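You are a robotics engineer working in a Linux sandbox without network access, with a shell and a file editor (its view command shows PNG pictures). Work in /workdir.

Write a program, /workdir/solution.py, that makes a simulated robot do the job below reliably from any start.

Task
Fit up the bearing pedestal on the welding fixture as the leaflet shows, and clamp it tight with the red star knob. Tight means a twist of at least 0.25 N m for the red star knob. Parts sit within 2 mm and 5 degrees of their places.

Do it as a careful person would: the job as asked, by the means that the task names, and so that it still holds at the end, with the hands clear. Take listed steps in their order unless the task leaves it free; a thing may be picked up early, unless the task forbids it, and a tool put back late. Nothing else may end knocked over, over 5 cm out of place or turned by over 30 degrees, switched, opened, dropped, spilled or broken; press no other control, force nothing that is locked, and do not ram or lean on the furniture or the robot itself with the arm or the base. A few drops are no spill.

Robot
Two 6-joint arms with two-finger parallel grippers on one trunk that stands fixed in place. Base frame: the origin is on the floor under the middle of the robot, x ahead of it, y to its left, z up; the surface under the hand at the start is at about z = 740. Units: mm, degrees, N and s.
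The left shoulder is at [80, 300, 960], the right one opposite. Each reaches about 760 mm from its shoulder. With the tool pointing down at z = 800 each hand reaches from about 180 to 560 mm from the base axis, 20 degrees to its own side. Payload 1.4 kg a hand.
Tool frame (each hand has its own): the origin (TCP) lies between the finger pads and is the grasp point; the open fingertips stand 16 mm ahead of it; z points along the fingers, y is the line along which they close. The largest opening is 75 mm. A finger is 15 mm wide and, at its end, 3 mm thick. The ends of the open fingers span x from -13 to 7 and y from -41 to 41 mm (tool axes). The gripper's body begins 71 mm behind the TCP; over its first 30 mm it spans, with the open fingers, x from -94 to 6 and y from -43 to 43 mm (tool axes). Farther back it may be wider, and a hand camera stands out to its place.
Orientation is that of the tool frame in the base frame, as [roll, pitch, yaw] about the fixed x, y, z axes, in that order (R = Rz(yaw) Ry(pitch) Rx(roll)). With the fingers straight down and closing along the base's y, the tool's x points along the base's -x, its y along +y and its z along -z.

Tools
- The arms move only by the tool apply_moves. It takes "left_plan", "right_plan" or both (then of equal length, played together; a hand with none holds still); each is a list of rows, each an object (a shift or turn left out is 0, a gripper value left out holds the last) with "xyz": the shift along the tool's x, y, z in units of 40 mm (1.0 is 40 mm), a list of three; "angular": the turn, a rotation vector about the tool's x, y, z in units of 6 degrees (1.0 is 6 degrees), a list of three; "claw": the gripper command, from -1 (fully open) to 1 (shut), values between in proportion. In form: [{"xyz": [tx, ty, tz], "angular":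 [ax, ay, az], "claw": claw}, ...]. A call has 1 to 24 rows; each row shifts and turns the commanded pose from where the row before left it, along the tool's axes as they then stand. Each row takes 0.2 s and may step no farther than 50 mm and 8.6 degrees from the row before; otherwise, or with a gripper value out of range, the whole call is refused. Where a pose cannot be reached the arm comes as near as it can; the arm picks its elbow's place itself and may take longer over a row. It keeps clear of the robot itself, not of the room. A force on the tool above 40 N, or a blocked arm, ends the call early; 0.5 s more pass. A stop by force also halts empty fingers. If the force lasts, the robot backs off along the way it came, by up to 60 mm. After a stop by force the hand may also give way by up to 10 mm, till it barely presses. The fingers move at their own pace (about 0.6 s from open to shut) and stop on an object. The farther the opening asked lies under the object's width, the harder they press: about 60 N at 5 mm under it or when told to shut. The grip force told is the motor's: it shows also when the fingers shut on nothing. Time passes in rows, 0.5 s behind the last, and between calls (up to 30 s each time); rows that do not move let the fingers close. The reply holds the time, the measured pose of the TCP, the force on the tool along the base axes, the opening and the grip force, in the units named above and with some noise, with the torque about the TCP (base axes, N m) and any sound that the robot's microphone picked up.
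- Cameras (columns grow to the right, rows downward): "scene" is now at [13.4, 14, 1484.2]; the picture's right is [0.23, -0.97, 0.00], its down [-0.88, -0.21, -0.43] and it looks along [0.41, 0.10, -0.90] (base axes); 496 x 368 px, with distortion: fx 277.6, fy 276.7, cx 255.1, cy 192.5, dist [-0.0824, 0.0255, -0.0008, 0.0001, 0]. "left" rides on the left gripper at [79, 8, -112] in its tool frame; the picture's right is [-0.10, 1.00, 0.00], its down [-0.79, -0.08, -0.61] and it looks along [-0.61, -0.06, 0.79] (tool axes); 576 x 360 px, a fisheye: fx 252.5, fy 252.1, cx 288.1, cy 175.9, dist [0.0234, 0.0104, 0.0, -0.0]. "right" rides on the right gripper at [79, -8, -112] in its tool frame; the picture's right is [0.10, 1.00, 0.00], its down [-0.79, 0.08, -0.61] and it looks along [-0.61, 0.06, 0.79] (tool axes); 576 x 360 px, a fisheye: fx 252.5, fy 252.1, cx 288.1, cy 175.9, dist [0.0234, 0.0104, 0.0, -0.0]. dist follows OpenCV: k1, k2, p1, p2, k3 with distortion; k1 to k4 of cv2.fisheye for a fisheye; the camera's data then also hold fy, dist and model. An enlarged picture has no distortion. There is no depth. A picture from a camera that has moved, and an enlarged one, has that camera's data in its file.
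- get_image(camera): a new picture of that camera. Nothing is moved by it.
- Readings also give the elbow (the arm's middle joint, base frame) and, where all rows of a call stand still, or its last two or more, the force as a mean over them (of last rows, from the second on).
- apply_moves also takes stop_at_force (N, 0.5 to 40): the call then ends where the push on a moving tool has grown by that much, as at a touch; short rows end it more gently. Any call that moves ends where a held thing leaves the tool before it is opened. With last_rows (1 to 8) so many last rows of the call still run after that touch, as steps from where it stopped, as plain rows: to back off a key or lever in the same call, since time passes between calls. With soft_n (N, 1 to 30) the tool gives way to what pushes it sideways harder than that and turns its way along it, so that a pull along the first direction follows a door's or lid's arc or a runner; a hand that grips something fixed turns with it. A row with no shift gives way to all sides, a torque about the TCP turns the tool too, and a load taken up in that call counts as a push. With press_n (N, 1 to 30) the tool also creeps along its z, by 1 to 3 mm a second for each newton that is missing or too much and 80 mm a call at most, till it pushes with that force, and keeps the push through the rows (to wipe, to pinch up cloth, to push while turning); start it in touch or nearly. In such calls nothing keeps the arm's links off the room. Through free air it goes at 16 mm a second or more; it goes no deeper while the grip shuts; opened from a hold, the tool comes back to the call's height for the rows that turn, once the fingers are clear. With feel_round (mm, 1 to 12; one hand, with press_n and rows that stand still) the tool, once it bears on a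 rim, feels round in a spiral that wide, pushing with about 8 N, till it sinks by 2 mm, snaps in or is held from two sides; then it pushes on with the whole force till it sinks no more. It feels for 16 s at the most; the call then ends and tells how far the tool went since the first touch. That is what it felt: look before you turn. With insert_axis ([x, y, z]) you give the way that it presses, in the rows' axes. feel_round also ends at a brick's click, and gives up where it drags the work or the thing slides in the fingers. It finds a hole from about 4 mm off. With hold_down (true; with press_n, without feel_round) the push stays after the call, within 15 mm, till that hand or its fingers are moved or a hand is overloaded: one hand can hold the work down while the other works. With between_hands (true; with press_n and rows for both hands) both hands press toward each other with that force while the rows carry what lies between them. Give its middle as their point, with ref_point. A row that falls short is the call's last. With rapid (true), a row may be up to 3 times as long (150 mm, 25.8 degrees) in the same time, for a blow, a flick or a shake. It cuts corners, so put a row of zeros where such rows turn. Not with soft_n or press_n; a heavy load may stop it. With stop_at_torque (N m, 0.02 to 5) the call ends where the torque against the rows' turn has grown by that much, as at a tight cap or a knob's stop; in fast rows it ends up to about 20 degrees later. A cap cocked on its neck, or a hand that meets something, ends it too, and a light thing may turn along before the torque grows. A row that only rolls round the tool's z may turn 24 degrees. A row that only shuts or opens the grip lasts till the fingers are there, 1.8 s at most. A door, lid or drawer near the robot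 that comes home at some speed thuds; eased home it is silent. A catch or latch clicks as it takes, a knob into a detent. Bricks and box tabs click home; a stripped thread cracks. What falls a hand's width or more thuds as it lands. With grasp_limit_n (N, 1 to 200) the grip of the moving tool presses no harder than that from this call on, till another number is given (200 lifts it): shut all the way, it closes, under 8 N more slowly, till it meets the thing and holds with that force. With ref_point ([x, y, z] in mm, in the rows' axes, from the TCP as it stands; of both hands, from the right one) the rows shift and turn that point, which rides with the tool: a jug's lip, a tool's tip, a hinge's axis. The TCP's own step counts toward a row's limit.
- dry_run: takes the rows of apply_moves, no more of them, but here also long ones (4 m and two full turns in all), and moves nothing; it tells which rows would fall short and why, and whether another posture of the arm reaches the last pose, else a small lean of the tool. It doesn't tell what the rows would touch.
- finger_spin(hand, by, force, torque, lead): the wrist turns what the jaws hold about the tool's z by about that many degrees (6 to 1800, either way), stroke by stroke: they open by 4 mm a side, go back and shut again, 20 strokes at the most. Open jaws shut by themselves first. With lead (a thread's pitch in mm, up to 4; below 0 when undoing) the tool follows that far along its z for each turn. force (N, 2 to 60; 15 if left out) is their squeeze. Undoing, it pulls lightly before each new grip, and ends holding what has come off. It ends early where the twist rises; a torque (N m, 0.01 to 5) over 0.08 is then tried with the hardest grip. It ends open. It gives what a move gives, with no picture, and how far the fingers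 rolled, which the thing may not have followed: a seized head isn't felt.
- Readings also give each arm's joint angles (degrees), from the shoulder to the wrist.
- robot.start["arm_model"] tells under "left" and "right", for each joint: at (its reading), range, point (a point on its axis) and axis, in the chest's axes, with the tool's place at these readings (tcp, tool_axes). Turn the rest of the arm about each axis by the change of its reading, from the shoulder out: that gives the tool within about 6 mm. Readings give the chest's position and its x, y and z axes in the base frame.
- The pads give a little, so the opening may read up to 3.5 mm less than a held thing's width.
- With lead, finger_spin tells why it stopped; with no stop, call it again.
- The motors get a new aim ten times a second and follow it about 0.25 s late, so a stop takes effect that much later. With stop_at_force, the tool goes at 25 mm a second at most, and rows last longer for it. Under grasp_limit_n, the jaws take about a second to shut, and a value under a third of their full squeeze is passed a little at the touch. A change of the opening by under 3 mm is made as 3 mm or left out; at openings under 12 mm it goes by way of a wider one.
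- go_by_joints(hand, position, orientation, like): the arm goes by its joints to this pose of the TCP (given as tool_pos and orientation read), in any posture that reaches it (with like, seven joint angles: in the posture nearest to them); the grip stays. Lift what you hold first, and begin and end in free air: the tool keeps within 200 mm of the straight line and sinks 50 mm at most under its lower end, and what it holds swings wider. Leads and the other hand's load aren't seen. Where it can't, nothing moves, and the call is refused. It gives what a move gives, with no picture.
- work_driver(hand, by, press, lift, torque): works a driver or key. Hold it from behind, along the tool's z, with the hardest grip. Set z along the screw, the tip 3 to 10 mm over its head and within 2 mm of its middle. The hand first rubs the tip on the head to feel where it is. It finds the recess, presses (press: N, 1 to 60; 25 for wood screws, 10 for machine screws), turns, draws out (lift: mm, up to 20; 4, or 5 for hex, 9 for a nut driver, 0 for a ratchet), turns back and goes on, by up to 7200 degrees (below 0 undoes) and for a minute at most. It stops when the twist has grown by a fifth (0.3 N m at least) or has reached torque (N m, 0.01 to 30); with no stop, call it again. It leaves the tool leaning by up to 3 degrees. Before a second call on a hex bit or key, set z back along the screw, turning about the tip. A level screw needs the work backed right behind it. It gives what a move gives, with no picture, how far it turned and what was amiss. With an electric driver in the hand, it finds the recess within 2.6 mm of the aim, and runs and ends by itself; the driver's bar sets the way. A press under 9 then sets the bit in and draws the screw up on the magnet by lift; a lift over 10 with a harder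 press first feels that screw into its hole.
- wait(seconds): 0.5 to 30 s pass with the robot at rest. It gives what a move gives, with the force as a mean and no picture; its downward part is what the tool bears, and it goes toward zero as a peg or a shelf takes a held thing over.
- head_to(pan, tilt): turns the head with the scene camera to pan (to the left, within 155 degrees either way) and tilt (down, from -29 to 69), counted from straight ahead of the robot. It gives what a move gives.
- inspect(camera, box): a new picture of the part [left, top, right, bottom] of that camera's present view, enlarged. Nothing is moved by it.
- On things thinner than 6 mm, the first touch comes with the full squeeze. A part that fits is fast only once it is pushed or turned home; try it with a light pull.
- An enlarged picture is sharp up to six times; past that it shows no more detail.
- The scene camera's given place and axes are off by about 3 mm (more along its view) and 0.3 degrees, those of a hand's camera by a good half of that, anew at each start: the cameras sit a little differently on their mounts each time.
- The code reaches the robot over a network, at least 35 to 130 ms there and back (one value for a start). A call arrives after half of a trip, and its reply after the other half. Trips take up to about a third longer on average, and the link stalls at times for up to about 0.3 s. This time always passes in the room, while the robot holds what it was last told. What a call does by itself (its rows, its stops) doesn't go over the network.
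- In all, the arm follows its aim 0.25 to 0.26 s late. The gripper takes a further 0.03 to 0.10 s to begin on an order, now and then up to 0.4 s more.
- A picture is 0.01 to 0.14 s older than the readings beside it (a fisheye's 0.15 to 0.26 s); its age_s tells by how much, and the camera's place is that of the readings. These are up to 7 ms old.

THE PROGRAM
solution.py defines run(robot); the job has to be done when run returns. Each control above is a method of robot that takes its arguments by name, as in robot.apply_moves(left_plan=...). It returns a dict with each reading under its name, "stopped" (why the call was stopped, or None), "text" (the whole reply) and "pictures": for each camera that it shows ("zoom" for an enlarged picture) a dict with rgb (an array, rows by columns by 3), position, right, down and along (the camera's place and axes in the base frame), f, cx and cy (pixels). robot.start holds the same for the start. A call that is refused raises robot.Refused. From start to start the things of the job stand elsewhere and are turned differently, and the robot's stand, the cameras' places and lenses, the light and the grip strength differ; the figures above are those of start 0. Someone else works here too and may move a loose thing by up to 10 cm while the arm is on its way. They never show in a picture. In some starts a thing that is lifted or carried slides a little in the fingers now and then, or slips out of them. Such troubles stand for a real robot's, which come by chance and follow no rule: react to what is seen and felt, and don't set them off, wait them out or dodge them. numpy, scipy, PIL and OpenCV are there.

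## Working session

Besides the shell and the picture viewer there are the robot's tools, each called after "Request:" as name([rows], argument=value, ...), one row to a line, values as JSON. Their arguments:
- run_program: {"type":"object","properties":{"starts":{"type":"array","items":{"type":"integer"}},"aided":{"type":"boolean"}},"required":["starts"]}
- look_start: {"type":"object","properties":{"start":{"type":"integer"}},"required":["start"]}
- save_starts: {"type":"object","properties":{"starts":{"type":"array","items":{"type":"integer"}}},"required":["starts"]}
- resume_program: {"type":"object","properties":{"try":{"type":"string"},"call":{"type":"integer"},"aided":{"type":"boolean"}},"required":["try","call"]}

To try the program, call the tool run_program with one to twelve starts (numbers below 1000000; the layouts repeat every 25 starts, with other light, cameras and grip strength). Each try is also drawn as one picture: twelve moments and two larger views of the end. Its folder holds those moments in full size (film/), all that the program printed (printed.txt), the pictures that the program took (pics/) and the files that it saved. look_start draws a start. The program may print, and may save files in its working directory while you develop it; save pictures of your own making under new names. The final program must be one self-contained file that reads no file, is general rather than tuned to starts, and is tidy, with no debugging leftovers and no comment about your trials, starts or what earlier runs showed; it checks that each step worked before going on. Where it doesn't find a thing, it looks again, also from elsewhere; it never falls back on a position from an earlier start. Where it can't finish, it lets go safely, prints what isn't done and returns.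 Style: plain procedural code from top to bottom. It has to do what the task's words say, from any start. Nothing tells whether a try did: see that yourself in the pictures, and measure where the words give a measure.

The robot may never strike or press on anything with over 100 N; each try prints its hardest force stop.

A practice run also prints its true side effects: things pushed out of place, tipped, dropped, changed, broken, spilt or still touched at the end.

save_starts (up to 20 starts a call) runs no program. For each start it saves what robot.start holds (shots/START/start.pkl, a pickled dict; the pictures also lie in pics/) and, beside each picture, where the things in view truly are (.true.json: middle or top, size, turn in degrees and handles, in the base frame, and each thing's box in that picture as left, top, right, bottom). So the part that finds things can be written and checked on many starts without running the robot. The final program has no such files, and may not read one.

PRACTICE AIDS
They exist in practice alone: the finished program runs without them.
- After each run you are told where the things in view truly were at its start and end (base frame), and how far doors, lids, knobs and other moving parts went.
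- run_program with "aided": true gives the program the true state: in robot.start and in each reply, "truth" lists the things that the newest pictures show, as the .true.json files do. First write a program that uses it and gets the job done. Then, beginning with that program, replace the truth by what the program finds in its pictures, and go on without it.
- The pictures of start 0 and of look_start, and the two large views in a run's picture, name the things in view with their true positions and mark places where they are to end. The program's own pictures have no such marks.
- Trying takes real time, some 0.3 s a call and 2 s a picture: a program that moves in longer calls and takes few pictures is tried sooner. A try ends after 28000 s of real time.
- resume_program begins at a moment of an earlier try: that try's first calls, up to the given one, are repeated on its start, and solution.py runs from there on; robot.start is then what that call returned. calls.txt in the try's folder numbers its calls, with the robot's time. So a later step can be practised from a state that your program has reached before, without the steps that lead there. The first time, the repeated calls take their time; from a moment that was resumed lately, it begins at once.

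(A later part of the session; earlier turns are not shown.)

```bash
cd /workdir/dev; cat plan.py move.py
```

```text
# ---------------------------------------------------------------- planning

MAP_CORNER, MAP_SIZE = np.array([-200.0, -1000.0]), (1200, 2000)
LIFT = 45.0


def upper_faces(solid):
    """The corners of a solid, or, where its outline stands on end, those of each face that looks up."""
    if abs(solid["into"][2, 2]) > 0.3:
        return [corners_of(solid)]
    e = solid["edges"]
    depth = solid["into"][2, :3] * (solid["hi"][2] - solid["lo"][2] + 0.3)
    rims = e[(e[:, 8] > 0.05) & (np.abs(e[:, 9:12] @ unit(depth)) > 0.99)]
    return [np.array([a, b, a - inward, b - inward])
            for a, b, inward in zip(rims[:, :3], rims[:, 3:6], rims[:, 9:12] * norm(depth))]


def relief(solids):
    """The height of these solids and the table, in cells of one millimetre."""
    heights = np.full(MAP_SIZE, TABLE, np.float32)
    for P in sorted((face for solid in solids for face in upper_faces(solid)), key=lambda P: P[:, 2].max()):
        cells = np.round(P[:, :2] - MAP_CORNER).astype(np.int32)
        cv2.fillConvexPoly(heights, cv2.convexHull(cells[:, ::-1].copy()), float(P[:, 2].max()))
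    return heights


def height_map(*left_out):
    """The height of everything that a hand has to keep clear of."""
    held = [arm["holds"] for arm in arms.values()]
    return relief(solids_except(*left_out, *held) + STAND_BERTH + fittings())


def widened(heights, margin):
    return cv2.dilate(heights, cv2.getStructuringElement(cv2.MORPH_ELLIPSE, (2 * margin + 1, 2 * margin + 1)))


def headroom(heights, poses, points):
    """For each tool pose, how far the lowest of its points keeps above the map."""
    room = []
    for T in np.array_split(poses.astype(np.float32), len(poses) // 500 + 1):
        P = points @ T[:, :3, :3].transpose(0, 2, 1) + T[:, None, :3, 3]
        room.append((P[..., 2] - height_at(heights, P)).min(1))
    return np.concatenate(room)


def grips(at, heading, width, tips, tilts, cost=0.0, plays=(8, 3), rolls=(0,)):
    """Ways to pinch a part at a point, with the fingertips reaching down to the height tips."""
    z = np.arange(16, -25, -0.5)
    x0, x1 = finger_section(z)[:2]
    outline = np.column_stack([np.r_[x0, x1, np.linspace(x0[0], x1[0], 20)], np.zeros(2 * len(z) + 20), np.r_[z, z, [16] * 20]])
    found = []
    for tilt in tilts:
        swung = carry(tool_pose((0, 0, 0), 0, tilt), outline)
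        rise = swung[:, 2].min() + at[2] - tips
        band = swung[np.abs(swung[:, 2] - rise) < 0.6, 0]
        level = tool_pose((-(band.min() + band.max()) / 2, 0, -rise), 0, tilt)
        found += [dict(tool=flat_pose(*at, heading) @ pose(R=turn((roll, 0, 0))) @ level, width=width,
                       opening=min(width + 2 * play, 75), cost=cost + ((tilt - 10) / 25) ** 2 + 0.7 * k + abs(roll) / 2)
                  for k, play in enumerate(plays) for roll in rolls]
    return found


FORWARD, ANY_TILT = range(0, 51, 5), range(-30, 51, 5)
PIN_GRIPS = grips((0, 0, 23), 0, 24, 18.5, FORWARD) + grips((0, 0, 35), 0, 12, 30, FORWARD, 5)
SIDE_PLATE_GRIPS = grips((0, 0, 49), 90, 47, 43.5, FORWARD, plays=(1.2,))
WEB_GRIPS = ([g for tips in (35, 38, 40) for g in grips((0, 0, tips / 2 + 24), 0, 6, tips, ANY_TILT, 3 + (tips - 35) / 4, (3.3,))]
             + grips((0, 0, 38), 90, 58, 26, ANY_TILT, 0, (6,)))


def plate_grips(offsets):
    return [g for x in offsets for tips, cost, rolls in ((-7, 0, (0, -6, 6)), (1, 2, (0,)))
            for g in grips((x, 0, 3.5), 0, 58, tips, range(-30, 56, 5), cost + abs(x) / 25, (7,), rolls)]


GRIPS = {
    "first pin": PIN_GRIPS, "second pin": PIN_GRIPS, "foot plate": plate_grips((-56, -48, -17, -10, 0, 10, 17, 48, 56)),
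    "first side plate": SIDE_PLATE_GRIPS, "second side plate": SIDE_PLATE_GRIPS,
    "first web": WEB_GRIPS, "second web": WEB_GRIPS, "top plate": plate_grips((-10, 0, 10)),
    "boss": grips((0, 0, 15), 0, 34, 7.5, FORWARD) + grips((0, 0, 18), 0, 34, 14, FORWARD, 2),
    "pad": grips((0, 0, 6.5), 0, 40, 2, FORWARD),
    "knob": grips((0, 0, 19.5), 0, 42, 7, FORWARD, plays=(12, 6)) + grips((0, 0, 22), 0, 42, 15, FORWARD, 2, (12, 6)),
}

# Where a part can be pinched, however it lies: a point, the line along which the fingers close,
# the part's width there, and the play that the open fingers get.
X, Y, Z = np.eye(3)
PIN_PINCHES = [((0, 0, 22), X, 24, 7)]
SIDE_PLATE_PINCHES = ([((0, 0, 48), X, 47, 1.2), ((0, 0, 32.2), Z, 53.5, 6)]
                      + [((x, 0, z), Y, 6, 6) for x, z in ((0, 48), (0, 16), (36, 14), (-36, 14), (36, 44), (-36, 44))])
WEB_PINCHES = ([((0, 0, 36), X, 58, 6), ((0, 0, 14), X, 58, 6), ((0, 0, 24), Z, 48, 6)]
               + [((x, 0, z), Y, 6, 6) for x, z in ((0, 38), (0, 10), (20, 36), (-20, 36))])
PINCHES = {
    "first pin": PIN_PINCHES, "second pin": PIN_PINCHES,
    "foot plate": ([((x, 0, 3), Y, 58, 6) for x in (-52, -12, 12, 52)]
                   + [((x, y, 3), Z, 6, 6) for x in (-52, 0, 52) for y in (-20, 20)]),
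    "first side plate": SIDE_PLATE_PINCHES, "second side plate": SIDE_PLATE_PINCHES,
    "first web": WEB_PINCHES, "second web": WEB_PINCHES,
    "top plate": ([((x, 0, 3), Y, 58, 6) for x in (-25, 0, 25)] + [((x, 0, 3), X, 32, 3) for x in (-24, 24)]
                  + [((x, y, 3), Z, 6, 6) for x in (-28, 28) for y in (-18, 18)]),
    "boss": [((0, 0, 14), X, 34, 7), ((0, 0, 14), X, 34, 2.5)],
    "pad": [((0, 0, 6), X, 40, 7), ((0, 0, 6), X, 40, 2.5)],
    "knob": [((0, 0, 20), turn((0, 0, angle)) @ X, 42.5 if angle % 60 == 30 else 46, play)
             for angle in (0, 15, 30, 45, 60, 90, 120, 150) for play in (7, 2.5)],
}


def loose_grips(name, T, offsets=(0,)):
    """Grips on a part that lies as in the pose T, to which the fingers can come straight down."""
    up, found = T[2, :3], []
    for (at, line, width, play), offset in itertools.product(PINCHES[name], offsets):
        if abs(line @ up) < 0.4:
            x = unit(np.cross(line, up))
            frame = pose(at + offset * x, np.column_stack([x, line, np.cross(x, line)]))
            for heading, (depth, cost) in itertools.product((0, 180), ((8, 2), (4.5, 2.5), (2, 3.5), (0.5, 5))):
                choice = grips((0, 0, 0), heading, width, -depth, (-40, -35, -25, -10, 5, 20, 30, 35, 40, 45, 50, 55),
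                               cost + 3 / play + abs(offset), (play,))
                found += [dict(g, tool=frame @ g["tool"]) for g in choice]
    return [g for g in found if not hidden(MODEL[name], 1e4 * up, carry(g["tool"], hand_points(g["opening"]))).any()]


# The heights over its seat at which a part meets a rim that it has to get past.
RIMS = {"first pin": [16.6], "second pin": [16.6], "foot plate": [STUD_TOP - 10, 17.4], "first side plate": [5.5],
        "second side plate": [5.5], "first web": [48, 23.8], "second web": [48, 23.8], "top plate": [STUD_TOP - 64, 5.5],
        "boss": [STUD_TOP - 64.7, 5.5], "pad": [STUD_TOP - 86.5], "knob": [STUD_TOP - 96.4]}
# The parts that guide another one, from a height over its seat downward.
SIDE_PLATES = {"first side plate": 48, "second side plate": 48}
HOSTS = {"first side plate": {"foot plate": 6}, "second side plate": {"foot plate": 6}, "first web": SIDE_PLATES,
         "second web": SIDE_PLATES, "top plate": SIDE_PLATES, "boss": {"top plate": 6}}

ALL_ROUND = np.array([flat_pose(0, 0, 0, yaw) for yaw in range(0, 360, 10)])
# Tool poses at which something went wrong.
balked = []


def alike(name):
    """The turns that leave a part looking the same."""
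    return ALL_ROUND[::PERIOD[name] // 10 or 1]


def nearest_turn(name, T, to):
    """Of the ways in which a part fits into the place T, the one nearest to another pose."""
    return min(T @ (ALL_ROUND if name == "knob" else alike(name)), key=lambda U: norm(gap(U, to)))


def clearance_maps(name):
    heights = height_map(name)
    return widened(heights, 1), widened(heights, 6)


def access(hand, part_poses, options, rise, maps, tip=8.0):
    """The cost of each grip on the part in each of its poses: infinite where the hand cannot get there.

    The hand must also reach the pose that is higher by rise, for which it may tip by some degrees."""
    held = np.reshape([g["tool"] for g in options], (-1, 4, 4))
    slant, upward = (part_poses[:, 2, :3] @ held[:, :3, k].T for k in (1, 2))
    i, j = np.nonzero((np.abs(slant) < 0.41) & (upward < -0.45))
    tools = part_poses[i] @ held[j]
    upright, leaning = (joints_to_reach(hand, tipped(hand, raised(tools, rise), a))[1] for a in (0.0, tip))
    room = np.minimum(joints_to_reach(hand, tools)[1], np.maximum(upright, np.minimum(leaning, 2.1)))
    cost = np.where(room > 2, 12 / (np.abs(room) + 2) + np.clip(2 - upright, 0, 30) / 10 + 20 * slant[i, j] ** 2, np.inf)
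    for T in balked:
        cost += 3 * (norm(tools[:, :3] - T[:3], axis=1) @ (3, 3, 3, 0.03) < 2)
    openings = np.array([g["opening"] for g in options])[j]
    for opening, (heights, girth, fine) in itertools.product(set(openings), zip(maps, (1.0, 1.1), (np.inf, 1.5))):
        k = np.isfinite(cost) & (openings == opening)
        cost[k] += np.where(headroom(heights, tools[k], hand_points(opening) * np.float32([girth, 1, 1])) > 0.4, 0, fine)
    costs = np.full(slant.shape, np.inf)
    costs[i, j] = cost
    return costs


def seat_access(hand, name, options, maps):
    """The poses that a part may have in its seat, and the cost of each grip there."""
    seats = where["fixture"] @ SEATS[name] @ (ALL_ROUND if name == "knob" else alike(name))
    cost = access(hand, seats, options, RIMS[name][0] + 10, maps, 8.0 if name in ("foot plate", "top plate") else 1.5)
    if name == "knob":
        cost = np.max([np.roll(cost, k, 0) for k in range(7)], 0)
    return seats, cost + 4.0 * (np.arange(len(options)) >= len(GRIPS[name]))


def best_transfer(name, options, maps, stop=None):
    """The cheapest way for one hand to take a part to its seat, or to a stop on the way, without letting go."""
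    best = dict(cost=np.inf)
    turns = alike(name)
    for hand in SIDE:
        take = access(hand, where[name] @ turns, options, LIFT, maps)
        if stop is None:
            targets, put = seat_access(hand, name, options, maps)
        else:
            targets, put = stop, access(hand, stop, options, LIFT, maps)
        total = take.min(0) + put.min(0) + [g["cost"] for g in options]
        k = total.argmin()
        if total[k] < best["cost"]:
            turned = turns[take[:, k].argmin()]
            best = dict(options[k], cost=total[k], hand=hand, tool=turned @ options[k]["tool"],
                        target=targets[put[:, k].argmin()] @ inv(turned), direct=stop is None)
    return best


def home_of(name):
    """A plate's own place in its holder, in a list that is empty for other parts."""
    return [where[holder] @ HOMES[holder][name] for holder in HOMES if name in HOMES[holder] and holder in where]


def bare_spots(name, heights):
    """Places on the table, well spread, where there is most room for a part."""
    radius = size_of(MODEL[name]) * 0.6
    room = cv2.distanceTransform((heights <= TABLE).astype(np.uint8), cv2.DIST_L2, 5)
    spots = carry(where["fixture"], [(x, y, 0) for x in range(-420, 421, 10) for y in np.arange(radius - 270, 150 - radius, 10)])
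    spots = spots[(height_at(room, spots) > radius + 10) & (spots[:, 0] > 250) & (spots[:, 0] < 580)]
    chosen = []
    for spot in spots[np.argsort(np.abs(spots[:, 1]) / 20 - height_at(room, spots)), :2]:
        if len(chosen) < 14 and all(norm(spot - other) > 70 for other in chosen):
            chosen.append(spot)
    return chosen


def stops_for(name, attitudes, heights):
    """The places where a part can be set down on its way: for each the poses that look alike, and a fee."""
    stops, spots = [(home @ alike(name), 2.0) for home in home_of(name)], bare_spots(name, heights)
    for attitude in attitudes[name in HOMES["rack"]:]:
        level = abs(attitude[2, 2]) > 0.999
        lying = centred(MODEL[name], attitude) @ alike(name)
        lying = lying[np.abs(lying[:, 2, 0]) < 0.01] if PERIOD[name] != 60 or level else lying[::3]
        stops += [(flat_pose(*spot, TABLE, yaw) @ lying, 2.0 if level else 4.0)
                  for spot in spots for yaw in range(0, max(PERIOD[name], 1) if level else 360, 20)]
    return stops


def plan_transfer(name):
    """How to take a part to its seat, or else to the first of some stops where it gets turned or changes hands."""
    maps = clearance_maps(name)
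    best = best_transfer(name, GRIPS[name], maps)
    if best["cost"] < 9:
        return best
    own = loose_grips(name, where[name], (0, -3.5, 3.5))
    usable = np.min([access(hand, where[name] @ alike(name), own, LIFT, maps) for hand in SIDE], (0, 1)) < np.inf
    attitudes = ATTITUDES[name] if lean_of(where[name]) > 10 else [FLAT]
    options = [*GRIPS[name], *itertools.compress(own, usable), *(g for T in attitudes for g in loose_grips(name, T))]
    stops, fees = zip(*stops_for(name, attitudes, maps[0]))
    firsts, base = np.cumsum([0, *map(len, stops)])[:-1], np.array([g["cost"] for g in options])
    here = np.array([access(hand, where[name] @ alike(name), options, LIFT, maps).min(0) for hand in SIDE])
    there = np.array([np.minimum.reduceat(access(hand, np.vstack(stops), options, LIFT, maps), firsts) for hand in SIDE])
    onward = np.array([seat_access(hand, name, options, maps)[1].min(0) for hand in SIDE])
    for _ in range(4):
        to_go = fees + (there + (base + onward)[:, None]).min((0, 2))
        onward = np.minimum(onward, (there + to_go[:, None]).min(1))
    total = to_go + (there + (base + here)[:, None]).min((0, 2))
    best = best_transfer(name, options, maps)
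    return best_transfer(name, options, maps, stops[total.argmin()]) if total.min() < best["cost"] else best


def resting_place(hand):
    """Where a hand can set down what it holds, if need be from a finger's length above the table."""
    name = arms[hand]["holds"]
    maps = clearance_maps(name)
    stops = stops_for(name, ATTITUDES[name], maps[0])
    poses, fees = np.vstack([stop for stop, _ in stops]), np.concatenate([[fee] * len(stop) for stop, fee in stops])
    grip = dict(arms[hand]["grip"], tool=inv(where[name]))
    cost = fees + np.minimum(*(access(hand, raised(poses, h), [grip], 20, maps)[:, 0] + h for h in (1, 15)))
    if not np.isfinite(cost.min()):
        raise Setback(f"there is no place to set the {name} down")
    return poses[cost.argmin()]
# ---------------------------------------------------------------- moving and looking

STILL = [{}, {}]
JOINT_STEPS = np.array([6, 4, 4, 6, 7, 8])
# Ways in which a part may have moved unseen: anyhow, and over the edge of its tabs.
UNSETTLED = spread_of(2.0, 3.0)
LEANING = spread_of(0.1, (6, 0.1, 0.1), pose((0, 0, 5.5)))


def aim_of(hand):
    """The joint readings that the arm would show if nothing held it back."""
    return arms[hand]["joints"] if arms[hand]["aim"] is None else arms[hand]["aim"]


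def steer(robot, hand, way, touching=False, **options):
    """Takes the arm's aim through these joint readings and lets it come to rest. Tells why it stopped early."""
    tools = [tool_at(hand, q) for q in [aim_of(hand), *way]]
    steps = [step_between(A, B) for A, B in zip(tools, tools[1:])]
    rows = [{"xyz": (s[:3] / 40).tolist(), "angular": (s[3:] / 6).tolist()} for s in steps]
    for k in range(0, len(rows), 22):
        last = k + 22 >= len(rows)
        try:
            reply = robot.apply_moves(**{hand + "_plan": rows[k:k + 22] + STILL * last}, **options)
        except robot.Refused as refusal:
            raise Setback(f"a move of the {hand} arm was refused") from refusal
        take_in(reply, None if reply["stopped"] else {hand: way[k:k + 22]})
        if reply["stopped"]:
            break
    arms[hand].update(aim=way[-1] if touching and not reply["stopped"] else None, parked=False)
    return reply["stopped"]


def leaned(hand, T, point=np.eye(4)):
    """A pose for a frame that rides with the tool, tipped outward as far as the arm needs to reach it."""
    tries = tipped(hand, T, np.arange(30.0))
    room = joints_to_reach(hand, tries @ inv(point))[1]
    return tries[np.argmax(np.minimum(room, 2.0) - 0.01 * np.arange(30))]


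def line_between(A, B, pace):
    """Poses along a straight line from A to B, so many millimetres apart."""
    d = gap(A, B)
    n = int(max(norm(d[:3]) / pace, norm(d[3:]) / 5)) + 1
    return [shifted(A, d * k / n) for k in range(1, n + 1)]


def line_to(hand, goals, pace):
    """Joint readings that take the arm's aim straight to each goal in turn."""
    corners = [true_tool(hand, aim_of(hand)), *goals]
    poses = [leaned(hand, T) for A, B in zip(corners, corners[1:]) for T in line_between(A, B, pace)]
    return list(joints_to_reach(hand, np.array(poses))[0])


def eased(hand, way, pace=30.0):
    """The way on from the arm's aim, cut into rows that start and end gently."""
    way = np.array([aim_of(hand), *way])
    tools = [tool_at(hand, q) for q in way]
    steps = np.array([gap(A, B) for A, B in zip(tools, tools[1:])])
    effort = np.max([norm(steps[:, :3], axis=1) / pace, norm(steps[:, 3:], axis=1) / 6.5,
                     (np.abs(np.diff(way, axis=0)) / JOINT_STEPS).max(1)], axis=0)
    done, marks = np.r_[0, np.cumsum(effort + 1e-6)], [0.0]
    while marks[-1] < done[-1]:
        marks.append(marks[-1] + min(1, 0.5 + 0.4 * marks[-1], 0.25 + 0.25 * (done[-1] - marks[-1])))
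    return list(np.column_stack([np.interp(marks[1:], done, column) for column in way.T]))


def glide(robot, hand, goal, pace=10.0, touching=False):
    if steer(robot, hand, eased(hand, line_to(hand, [goal], 5), pace), touching):
        raise Setback(f"the {hand} hand met something")


def set_opening(robot, hand, opening, **options):
    take_in(robot.apply_moves(**{hand + "_plan": [{"claw": float(1 - opening / 37.5)}] + STILL}, **options))


def travel(robot, hand, goal, opening=None):
    """Goes straight up, across at a height that clears everything, and straight down to the goal."""
    arm, start = arms[hand], true_tool(hand)
    if opening is None and norm(gap(start, goal)[[0, 1, 3, 4, 5]]) < 12:
        return glide(robot, hand, goal)
    heights = np.maximum(widened(height_map(), 14), TABLE + (50 if len(where) == len(THINGS) else 80))
    points = hand_points(round(max(arm["opening"], opening or 0)))
    if arm["holds"]:
        e = np.vstack([solid["edges"] for solid in placed(MODEL[arm["holds"]], where[arm["holds"]])])
        points = np.vstack([points, e[:, :3], (e[:, :3] + e[:, 3:6]) / 2])
    crossings = []
    for level in np.arange(min(start[2, 3], goal[2, 3]), 1060, 12):
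        up, over = (raised(T, max(level - T[2, 3], 0)) for T in (start, goal))
        ends = [joints_to_reach(hand, leaned(hand, T))[0].clip(JOINT_LOW + 2, JOINT_HIGH - 2) for T in (up, over)]
        way = np.linspace(*ends, int(np.abs(ends[1] - ends[0]).max() / 2) + 2)
        crossings.append((headroom(heights, np.array([true_tool(hand, q) for q in way]), points).min(), up, way))
        if crossings[-1][0] > 18:
            break
    _, up, way = max(crossings, key=lambda crossing: crossing[0])
    if up[2, 3] > start[2, 3] + 3:
        glide(robot, hand, up, 20)
    if opening is not None:
        set_opening(robot, hand, opening)
    if steer(robot, hand, eased(hand, way)):
        raise Setback(f"the {hand} arm was stopped on its way")
    if norm(gap(true_tool(hand), goal)[:3]) > 6:
        glide(robot, hand, goal, 14)


def park(robot, hand):
    if not arms[hand]["parked"]:
        travel(robot, hand, tool_pose((90, 640 * SIDE[hand], 1000), 85 * SIDE[hand], 10))
        arms[hand]["parked"] = True


def close_up(robot, camera, lens, eye, points):
    """An enlarged picture of these points."""
    uv = project(lens, carry(inv(eye), points))
    size = np.array(lens["rgb"].shape[1::-1]) - 1.0
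    middle, half = (uv.min(0) + uv.max(0)) / 2, np.maximum(np.ptp(uv, axis=0) / 2, 45)
    middle = middle.clip(45, size - 45)
    box = np.r_[np.maximum(middle - half, 0), np.minimum(middle + half, size)]
    return robot.inspect(camera=camera, box=box.round().tolist())["pictures"]["zoom"]


def faces(hand, name):
    """Whether a thing is near, and well within the view of that hand's camera."""
    P = carry(inv(true_camera(hand)), place_of(name)[:3, 3])
    return norm(P) < 450 and P[2] > 0.5 * norm(P) and abs(P[1]) < 0.7 * norm(P)


def look(robot, hand, upsets=None, focus=None, least=0.5):
    """Takes pictures with a hand's camera and fits the large things in view, then those named in upsets.

    Each name comes with the way in which the thing may have moved. Tells for each whether it is there."""
    arm = arms[hand]
    for _ in range(2):
        pics = [robot.get_image(camera=hand)["pictures"][hand]]
        found = [observe(hand, name, pics) for name in ("fixture", "rack") if name in where and faces(hand, name)]
        if any(found) or False not in found:
            break
        take_in(robot.wait(seconds=0.5))
    if not upsets:
        return {}
    if focus is None:
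        focus = np.vstack([outline_of(name, place_of(name), 10) for name in upsets])
    pics.insert(0, close_up(robot, hand, arm["lens"], true_camera(hand), focus))
    if arm["holds"] in upsets:
        name = arm["holds"]
        doubt[SLOT[name], SLOT[name]] += roundly(name, spread_of(0.2, (0.3, 0.7, 0.3), inv(where[name])))
    return {name: observe(hand, name, pics, upset, least) for name, upset in upsets.items()}


def level_axes(name, T):
    """The frame, within a thing in the pose T, that lies at its middle and is level."""
    return pose(middle_of(name, FLAT), T[:3, :3].T)


def shoved(name):
    """How a thing may have moved along what it lies on."""
    return spread_of((3, 3, 0.1), (0.1, 0.1, 3), level_axes(name, where[name]))


def sliding(name):
    """How a held part may have moved: slid down, and swung about the line between the fingers."""
    return spread_of((0.7, 0.7, 4), 1.0, level_axes(name, place_of(name))) + spread_of(1.0, (1, 5, 1), inv(where[name]))


def viewpoints(hands, points, solids):
    """Hands and tool poses from which a camera shows most of these points: the best from each of several sides."""
    spot, heights, views = points.mean(0), widened(height_map(), 15), {}
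    for hand, swing, tilt, distance in itertools.product(hands, (0, -60, 60), (0, -20, 20), (110, 150, 200, 260)):
        heading = np.degrees(np.arctan2(spot[1] - 300 * SIDE[hand], spot[0] - 60))
        ahead = pose((0, 0, distance))
        T = leaned(hand, tool_pose(spot, heading + swing, tilt), ahead) @ inv(ahead)
        if joints_to_reach(hand, T)[1] > 1 and headroom(heights, T[None], hand_points(75))[0] > 25:
            eye = T @ arms[hand]["mount"]
            steep = -unit(spot - eye[:3, 3])[2]
            merit = 1 - hidden(solids + STAND, eye[:3, 3], points).mean() - distance / 500 - 2 * abs(steep - 0.93)
            views[hand, swing] = max(views.get((hand, swing), (-np.inf,)), (merit, hand, T), key=lambda view: view[0])
    return [view[1:] for view in sorted(views.values(), key=lambda view: -view[0])]


def take_view(robot, hand, T):
    park(robot, OTHER[hand])
    travel(robot, hand, T, 75)


def make_out(robot, hand, name, upset):
    """Looks at a thing that is not held, if need be from another side. Forgets it if it is not there."""
    if look(robot, hand, {name: upset}, least=0.56)[name]:
        return
    for _, T in viewpoints([hand], carry(where[name], edge_points(MODEL[name], 10)), solids_except(name))[:2]:
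        travel(robot, hand, T)
        if look(robot, hand, {name: upset}, least=0.56)[name]:
            return
    forget(name)
    raise Setback(f"the {name} is not where it was")


def calibrate(robot, hand):
    """Finds the camera's mount from the fingers, and the arm's errors from views of the fixture."""
    arm = arms[hand]
    set_opening(robot, hand, 60)
    shoulder = np.array([60, 300 * SIDE[hand], 950])
    toward = (where["fixture"][:3, 3] - shoulder) * (1, 1, 0)
    heading = np.degrees(np.arctan2(toward[1], toward[0]))
    for k, (back, swing, tilt) in enumerate(((170, 0, 15), (110, -40, 30), (110, 40, 0))):
        spot = shoulder + unit(toward) * min(norm(toward) - back, 420 + 2 * tilt)
        travel(robot, hand, tool_pose(spot, heading + swing, tilt))
        if k == 0:
            tips = carry(true_tool(hand), [(0, -50, 25), (0, 50, 25), (0, -50, -25), (0, 50, -25)])
            pic = close_up(robot, hand, arm["lens"], true_camera(hand), tips)
            seen_as, _, share = locate([pic], fingers(arm["opening"])[:5] + fingers(arm["opening"])[6:11], inv(arm["mount"]),
                                       spread_of(2.2, 0.12, arm["mount"]), placed(CARRIAGE, inv(arm["mount"])))
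            if share > 0.4:
                arm["mount"] = inv(seen_as)
        look(robot, hand)
```

```bash
cd /workdir/dev; cat seek.py job.py
```

```text
# ---------------------------------------------------------------- looking for things

# The part of the table that is searched: ahead of the robot at first, and then as counted from the fixture.
AHEAD, AROUND = np.array([(250, 750), (-500, 500)]), np.array([(-280, 185), (-560, 600)])


def survey(robot, pan=0):
    """A sharp picture of the whole work area from the head, and the camera's pose."""
    for hand in SIDE:
        park(robot, hand)
    take_in(robot.head_to(pan=pan, tilt=58))
    lens = robot.get_image(camera="scene")["pictures"]["scene"]
    eye = camera_pose(lens)
    tiles = [close_up(robot, "scene", lens, eye, [(x + a, y + b, TABLE) for a in (-155, 155) for b in (-225, 225)])
             for x in (330, 590) for y in (360, -50, -460)]
    return stitched(tiles), eye


def find_in_survey(name, model, attitudes, pic, eye, heights):
    screens = placed(solids_except() + fittings() + STAND, inv(eye))
    area = AROUND + where["fixture"][:2, 3:] if "fixture" in where else AHEAD
    return find(pic, eye, model, COLOUR[name], PERIOD[name], attitudes, area, heights, screens, uncovered(pic, screens))


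def note(name, pic, eye):
    """Looks for a thing that stands on the table and notes where it is, with the plates that wait in it."""
    waiting = HOMES.get(name, {})
    model = MODEL[name] + [solid for part, home in waiting.items() for solid in placed(MODEL[part], home)]
    fits = find_in_survey(name, model, [FLAT], pic, eye, relief([]))
    say('spot', name, [round(float(m), 2) for m, _ in fits[:3]], fits and np.r_[fits[0][1][:3, 3], yaw_of(fits[0][1])])
    if fits and fits[0][0] > 0.7:
        T = fits[0][1]
        if name == "fixture":
            believe(name, flat_pose(*T[:2, 3], TABLE + FIXTURE_HEIGHT, yaw_of(T) % 180 - 180), np.zeros((6, 6)))
        else:
            believe(name, flat_pose(*T[:2, 3], TABLE, yaw_of(T)), spread_of((3, 3, 0.4), (0.1, 0.1, 1.5)))
        for part, home in waiting.items():
            believe(part, where[name] @ home, spread_of((3, 3, 0.4), (2.5 if name == "rack" else 0.1, 0.1, 1.5)))


def find_everything(robot):
    """Finds the things from the head, which turns a little to look again for any of the large ones."""
    for pan in (0, -12, 12):
        pic, eye = survey(robot, pan)
        for name in ("fixture", "rack", "rest", "pin holder", "tip holder", "tray", "knob", "pad", "first pin", "second pin", "boss"):
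            if name not in where:
                note(name, pic, eye)
        if all(name in where for name in ("fixture", "rack", "rest")):
            break
    if "fixture" not in where:
        raise Impasse("the fixture is nowhere to be seen")


def ground():
    """What a fallen part may have come to rest on."""
    return cv2.erode(relief(solids_except()), np.ones((3, 3)))


def weigh(name, guesses, pics, eye, screens):
    """Fits a part from each guess. Gives the length of edge that speaks for each fit, its share and its pose."""
    fits = []
    twins = [middle_of(other, where[other]) for other in where if MODEL[other] is MODEL[name]]
    for T in guesses:
        spread = spread_of((1.5, 1.5, 2), 4, level_axes(name, T))
        seen_as, _, share = locate(pics, MODEL[name], inv(eye) @ T, spread, screens)
        length = len(visible_edges(pics[0], MODEL[name], seen_as, screens)[0]) * 5 * norm(seen_as[:3, 3]) / pics[0]["f"]
        if length > 2 * size_of(MODEL[name]) and all(norm(middle_of(name, eye @ seen_as) - twin) > 10 for twin in twins):
            fits.append((length * (share - 0.3), share, eye @ seen_as))
    return fits


def examine(robot, hand, name, spot):
    """Searches a hand camera's view round a spot for a part that may lie anyhow, and makes sure of it in close-ups."""
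    look(robot, hand)
    pic, eye = robot.get_image(camera=hand)["pictures"][hand], true_camera(hand)
    screens, size = screens_for(name, eye), size_of(MODEL[name])
    attitudes = ATTITUDES[name] + [lean @ ATTITUDES[name][-1] for lean in LEANS if COLOUR[name] == STEEL]
    fits = find(pic, eye, MODEL[name], COLOUR[name], PERIOD[name], attitudes, spot[:2, None] + (-100, 100), ground(),
                screens, np.ones(pic["rgb"].shape[:2], np.uint8))
    usual = home_of(name) + [raised(where["fixture"] @ SEATS[name], height) for height in (0, *RIMS[name])]
    guesses = [T for merit, T in fits[:12] if merit > 0.4] + [T for T in usual if norm(T[:2, 3] - spot[:2]) < 70]
    fits = []
    while guesses and max([share for _, share, _ in fits], default=0) < 0.7:
        near = [norm(middle_of(name, T)[:2] - middle_of(name, guesses[0])[:2]) < size / 2 for T in guesses]
        group, guesses = list(itertools.compress(guesses, near)), list(itertools.compress(guesses, np.logical_not(near)))
        zoom = close_up(robot, hand, pic, eye, np.vstack([outline_of(name, T, 6) for T in group]))
        fits += weigh(name, group, [zoom, pic], eye, screens)
    say('EXAMINE', name, spot, [(round(e), round(s, 2), round(lean_of(T)), middle_of(name, T).round().tolist()) for e, s, T in distinct(fits, size, 4)])
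    fits = [fit for fit in fits if fit[1] > 0.58]
    if not fits:
        return False
    T = max(fits, key=lambda fit: fit[0])[2]
    if PERIOD[name] == 0 and lean_of(T) > 8:
        T = T @ flat_pose(0, 0, 0, np.degrees(np.arctan2(-T[2, 0], T[2, 1])))
    believe(name, T, spread_of(2.0, 2.0, level_axes(name, T)))
    look(robot, hand, {name: None})
    return True


def spots_to_search(robot, name):
    """Where to look for a lost part, and from how many sides: where it last was, where the head sees its like, all over."""
    if name in last_seen:
        yield last_seen[name], 2
    pic, eye = survey(robot)
    hints = [middle_of(name, T) for merit, T in find_in_survey(name, MODEL[name], ATTITUDES[name], pic, eye, ground())
             if merit > 0.5]
    for k, hint in enumerate(hints[:8]):
        if all(norm(hint - earlier) > 60 for earlier in hints[:k]):
            yield hint, 2
    origin = last_seen.get(name, where["fixture"][:3, 3])
    yield origin, 5
    grid = carry(where["fixture"], [(x, y, 0) for x in range(-480, 481, 160) for y in (-200, -40, 120)])
    for place in sorted(grid, key=lambda place: norm(place - origin)):
        yield place, 1


def seek(robot, name):
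    """Looks for a part with the hands' cameras till it is found."""
    for spot, sides in spots_to_search(robot, name):
        ring = np.vstack([circle(radius, *spot[:2], 12) for radius in (20, 60)])
        ring = np.column_stack([ring, height_at(ground(), ring) + 8])
        for hand, T in viewpoints(list(SIDE), ring, solids_except())[:sides]:
            take_view(robot, hand, T)
            if examine(robot, hand, name, spot):
                return
    raise Impasse(f"the {name} is nowhere to be seen")
# ---------------------------------------------------------------- handling the parts

# How far the arm gives, unseen by its readings, for each newton that presses on the tool.
GIVE = 0.12
# The opening under which the fingers hold nothing.
EMPTY = 2.0
# How far the aim may run ahead of the tool, which keeps the forces light.
LEAD = np.array([7, 7, 7, 3, 3, 3])


def height_over(T, target):
    return T[2, 3] - target[2, 3]


def lead_of(hand, point):
    return gap(true_tool(hand) @ point, true_tool(hand, aim_of(hand)) @ point).clip(-LEAD, LEAD)


def line_up(robot, hand, point, goal, tolerance):
    """Brings a frame that rides with the tool to its goal, going by the readings."""
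    goal = leaned(hand, goal, point)
    for _ in range(4):
        miss = gap(true_tool(hand) @ point, goal)
        if norm(miss[:2]) < tolerance and abs(miss[2]) < 1.5 and norm(miss[3:]) < 1.2:
            break
        glide(robot, hand, shifted(goal, lead_of(hand, point)) @ inv(point), 6, touching=True)


def aside(target, attempt):
    """The place to aim at in each further attempt, on a spiral round the target."""
    return pose(0.5 * np.sqrt(attempt) * np.array([np.cos(2.4 * attempt), np.sin(2.4 * attempt), 0])) @ target


def work_down(robot, hand, point, target, rim, bottom, attempt=0):
    """Lowers a frame that rides with the tool past a rim to a height over its target. Tells whether it got there.

    It keeps to its line by the readings and stops at a light push, which may be a little firmer in each attempt."""
    lead, height, idle = lead_of(hand, point), height_over(true_tool(hand) @ point, target), 0
    for _ in range(40):
        level = max(height - (6 if height > rim - 3 or idle else 10), bottom - 0.5 - 2 * idle)
        goal = shifted(leaned(hand, raised(target, level), point), lead) @ inv(point)
        if steer(robot, hand, line_to(hand, [goal], 2.5), touching=True):
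            raise Setback(f"the {hand} hand was stopped on its way down")
        now, push = true_tool(hand) @ point, arms[hand]["force"][2]
        before, height = height, height_over(now, target) + GIVE * max(push, 0)
        idle = idle + 1 if height > before - 1.5 else 0
        caught = push > min(5 + attempt, 12) or idle > 2
        miss = gap(now, leaned(hand, raised(target, height_over(now, target)), point))
        say('    down', round(height, 1), 'done' if height < bottom + (2.5 if caught or idle else 1.2) else f'stuck {int(caught)}', 'miss', miss[[0, 1, 5]], 'lead', lead[:3], 'F', arms[hand]['force'])
        if height < bottom + (2.5 if caught or idle else 1.2):
            return True
        if caught:
            break
        lead = (lead + np.r_[0.8 * miss[:2], 0.8 * (level - height), 0.5 * miss[3:]]).clip(-LEAD, LEAD)
    return False


def try_down(robot, hand, point, target, rim, bottom, attempt):
    """Lines up, clear of a rim that is near, and works down. Where it catches, it eases off again."""
    target, height = aside(target, attempt), height_over(true_tool(hand) @ point, target)
    level = rim + 4 if rim - 2 < height < rim + 9 else max(height, 3)
    line_up(robot, hand, point, raised(target, level), 0.7 if bottom < rim else 3.0)
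    if work_down(robot, hand, point, target, rim, bottom, attempt):
        return True
    deep = arms[hand]["holds"] and height_over(true_tool(hand) @ point, target) < rim - 6
    glide(robot, hand, raised(true_tool(hand), 1 if deep else 6), 4, touching=True)
    return False


def take_hold(robot, name, plan):
    hand, arm = plan["hand"], arms[plan["hand"]]
    set_opening(robot, hand, 0)
    say('gripped', name, arm['opening'], gap(true_tool(hand), where[name] @ plan["tool"]))
    if not max(plan["width"] - 7, EMPTY) < arm["opening"] < plan["width"] + 3:
        raise Setback(f"the fingers missed the {name}")
    held = inv(true_tool(hand)) @ where[name]
    arm.update(holds=name, grip=plan)
    believe(name, held, spread_of(1.5, (1.5, 3, 1.5), inv(held)))


def let_go(robot, hand):
    """Eases a firm push, and opens the fingers."""
    arm, name = arms[hand], arms[hand]["holds"]
    if arm["force"][2] > 8:
        eased_off = raised(true_tool(hand, aim_of(hand)), min(arm["force"][2] / 2 - 2.5, 5))
        steer(robot, hand, line_to(hand, [eased_off], 3))
    T, width = place_of(name), arm["opening"]
    set_opening(robot, hand, arm["grip"]["opening"])
    if arm["opening"] < width + 1:
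        set_opening(robot, hand, width + 4)
    arm.update(holds=None, aim=None)
    believe(name, T, spread_of(1.0, 1.0))


def check_grip(robot, hand, others=None, focus=None):
    """Looks at how a part lies in the hand, and at other things."""
    name = arms[hand]["holds"]
    found = look(robot, hand, {**(others or {}), name: sliding(name)}, focus)
    if found[name] is False and not look(robot, hand, {name: sliding(name)})[name]:
        raise Setback(f"the {name} does not show in the hand")
    return found


def misfit(name):
    """How far a part is from its seat: sideways, in height, and in degrees."""
    miss = inv(where["fixture"] @ SEATS[name]) @ place_of(name)
    askew = abs((yaw_of(miss) + 90) % 180 - 90) if PERIOD[name] == 180 else 0.0
    return np.array([norm(miss[:2, 3]), abs(miss[2, 3]), max(lean_of(miss), askew)])


def seated(name):
    """Whether a part is in its place; for the knob, whether it is on the stud."""
    return name in where and (misfit(name) < (4.5, RIMS[name][0] + 2 if name == "knob" else 2.5, 4.5)).all()


def nearly_in(name):
    return (misfit(name) < (12, RIMS[name][0] + 10, 25)).all()


def will_settle(name, attempts):
    """Whether a part that binds is so far in that its own weight may take it home, once the fingers let it go."""
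    rims = RIMS[name]
    level = rims[-1] - 6 if attempts < 5 else min(rims[0] - 6, rims[-1] + 5)
    return attempts > 0 and (misfit(name) < (4.5, level, 8)).all()


def pick(robot, name, plan):
    hand, grip = plan["hand"], plan["tool"]
    tips = carry(where[name] @ grip, edge_points(fingers(plan["opening"]), 5))[:, 2].min()
    top = outline_of(name, where[name])[:, 2].max() - tips
    park(robot, OTHER[hand])
    travel(robot, hand, raised(where[name] @ grip, max(LIFT, top + 14)), plan["opening"])
    make_out(robot, hand, name, shoved(name))
    travel(robot, hand, raised(where[name] @ grip, top + 14))
    for attempt in range(8):
        if look(robot, hand, {name: shoved(name)})[name] is False:
            raise Setback(f"the {name} has moved")
        if attempt == 0:
            work_down(robot, hand, np.eye(4), where[name] @ grip, top, top + 4)
        if try_down(robot, hand, np.eye(4), where[name] @ grip, top, 0, attempt):
            break
    else:
        balked.append(where[name] @ grip)
        raise Setback(f"the fingers did not get round the {name}")
    line_up(robot, hand, np.eye(4), where[name] @ grip, 2.0)
    take_hold(robot, name, plan)
    glide(robot, hand, raised(true_tool(hand), 7 if nearly_in(name) else LIFT), 6)
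    check_grip(robot, hand)


def seat_of(name, height):
    """A held part's seat, as the parts that take it up at that height really stand."""
    seat = where["fixture"] @ SEATS[name]
    hosts = [host for host, below in HOSTS.get(name, {}).items() if height <= below]
    seen = [gap(seat, nearest_turn(host, where[host], where["fixture"] @ SEATS[host]) @ inv(SEATS[host]) @ SEATS[name])
            for host in hosts]
    return nearest_turn(name, shifted(seat, np.mean(seen, 0) * (1, 1, 0, 0, 0, 1)) if seen else seat, place_of(name))


def sight(robot, hand, rim):
    """Looks at a held part over a rim on the way to its seat, and tells its pose in that seat."""
    name = arms[hand]["holds"]
    focus = np.vstack([outline_of(name, T, 8) for T in (place_of(name), raised(seat_of(name, rim), rim - 5))])
    hosts = {host: LEANING if host in SIDE_PLATES else None for host in HOSTS.get(name, {})}
    found = check_grip(robot, hand, {"fixture": None, **hosts}, focus)
    for host in hosts if name == "first web" and misfit(name)[1] > RIMS[name][0] else ():
        if found[host] is False:
            forget(host)
        if not seated(host):
            raise Setback(f"the {host} no longer stands right")
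    say('  over', name, rim, gap(place_of(name), raised(seat_of(name, rim), rim)))
    return seat_of(name, rim)


def withdraw(robot, hand):
    """Lets go, rises, and looks at how the part stands."""
    name, grip = arms[hand]["holds"], arms[hand]["grip"]
    let_go(robot, hand)
    if grip["opening"] < grip["width"] + 4:
        left_at = where[name]
        glide(robot, hand, raised(true_tool(hand), 9), 3)
        look(robot, hand, {name: UNSETTLED})
        say('  cling?', name, round(height_over(where[name], left_at), 1), arms[hand]['opening'])
        if height_over(where[name], left_at) > 2.5:
            take_hold(robot, name, grip)
            raise Setback(f"the {name} clung to the fingers")
    glide(robot, hand, raised(true_tool(hand), LIFT), 5)
    make_out(robot, hand, name, UNSETTLED + LEANING * (name in SIDE_PLATES))


def put_in(robot, name, plan):
    """Lowers a held part into its seat, rim by rim, sighting it anew before each attempt."""
    hand, rims = plan["hand"], RIMS[name]
    if not nearly_in(name):
        travel(robot, hand, raised(plan["target"], rims[0] + 16) @ inv(where[name]))
    attempts = [0] * len(rims)
    for _ in range(24):
        k = sum(rim > misfit(name)[1] + 2 for rim in rims[:-1])
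        target = sight(robot, hand, rims[k])
        if seated(name) or will_settle(name, attempts[-1]):
            return withdraw(robot, hand)
        near = height_over(place_of(name), target) < rims[k] + 9
        bottom = [*np.add(rims, 4.5), 0][k + near]
        got_there = try_down(robot, hand, where[name], target, rims[k], bottom, attempts[k])
        attempts[k] += near or not got_there
    balked.append(target @ inv(where[name]))
    raise Setback(f"the {name} would not go in")


def put_down(robot, hand, target):
    """Sets a held part on the table, on the rest, or into its slot in the rack."""
    name = arms[hand]["holds"]
    slot = 14.0 if name in HOMES["rack"] and lean_of(target) < 10 else 0.0
    travel(robot, hand, raised(target, slot + 25) @ inv(where[name]))
    look(robot, hand, {name: sliding(name)})
    if slot == 0:
        work_down(robot, hand, where[name], target, 0, -4)
        return withdraw(robot, hand)
    work_down(robot, hand, where[name], target, slot, slot + 5)
    for attempt in range(10):
        look(robot, hand, {name: sliding(name)})
        if try_down(robot, hand, where[name], nearest_turn(name, home_of(name)[0], target), slot, 0, attempt):
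            return withdraw(robot, hand)
    balked.append(target @ inv(where[name]))
    raise Setback(f"the {name} would not go into the rack")
```

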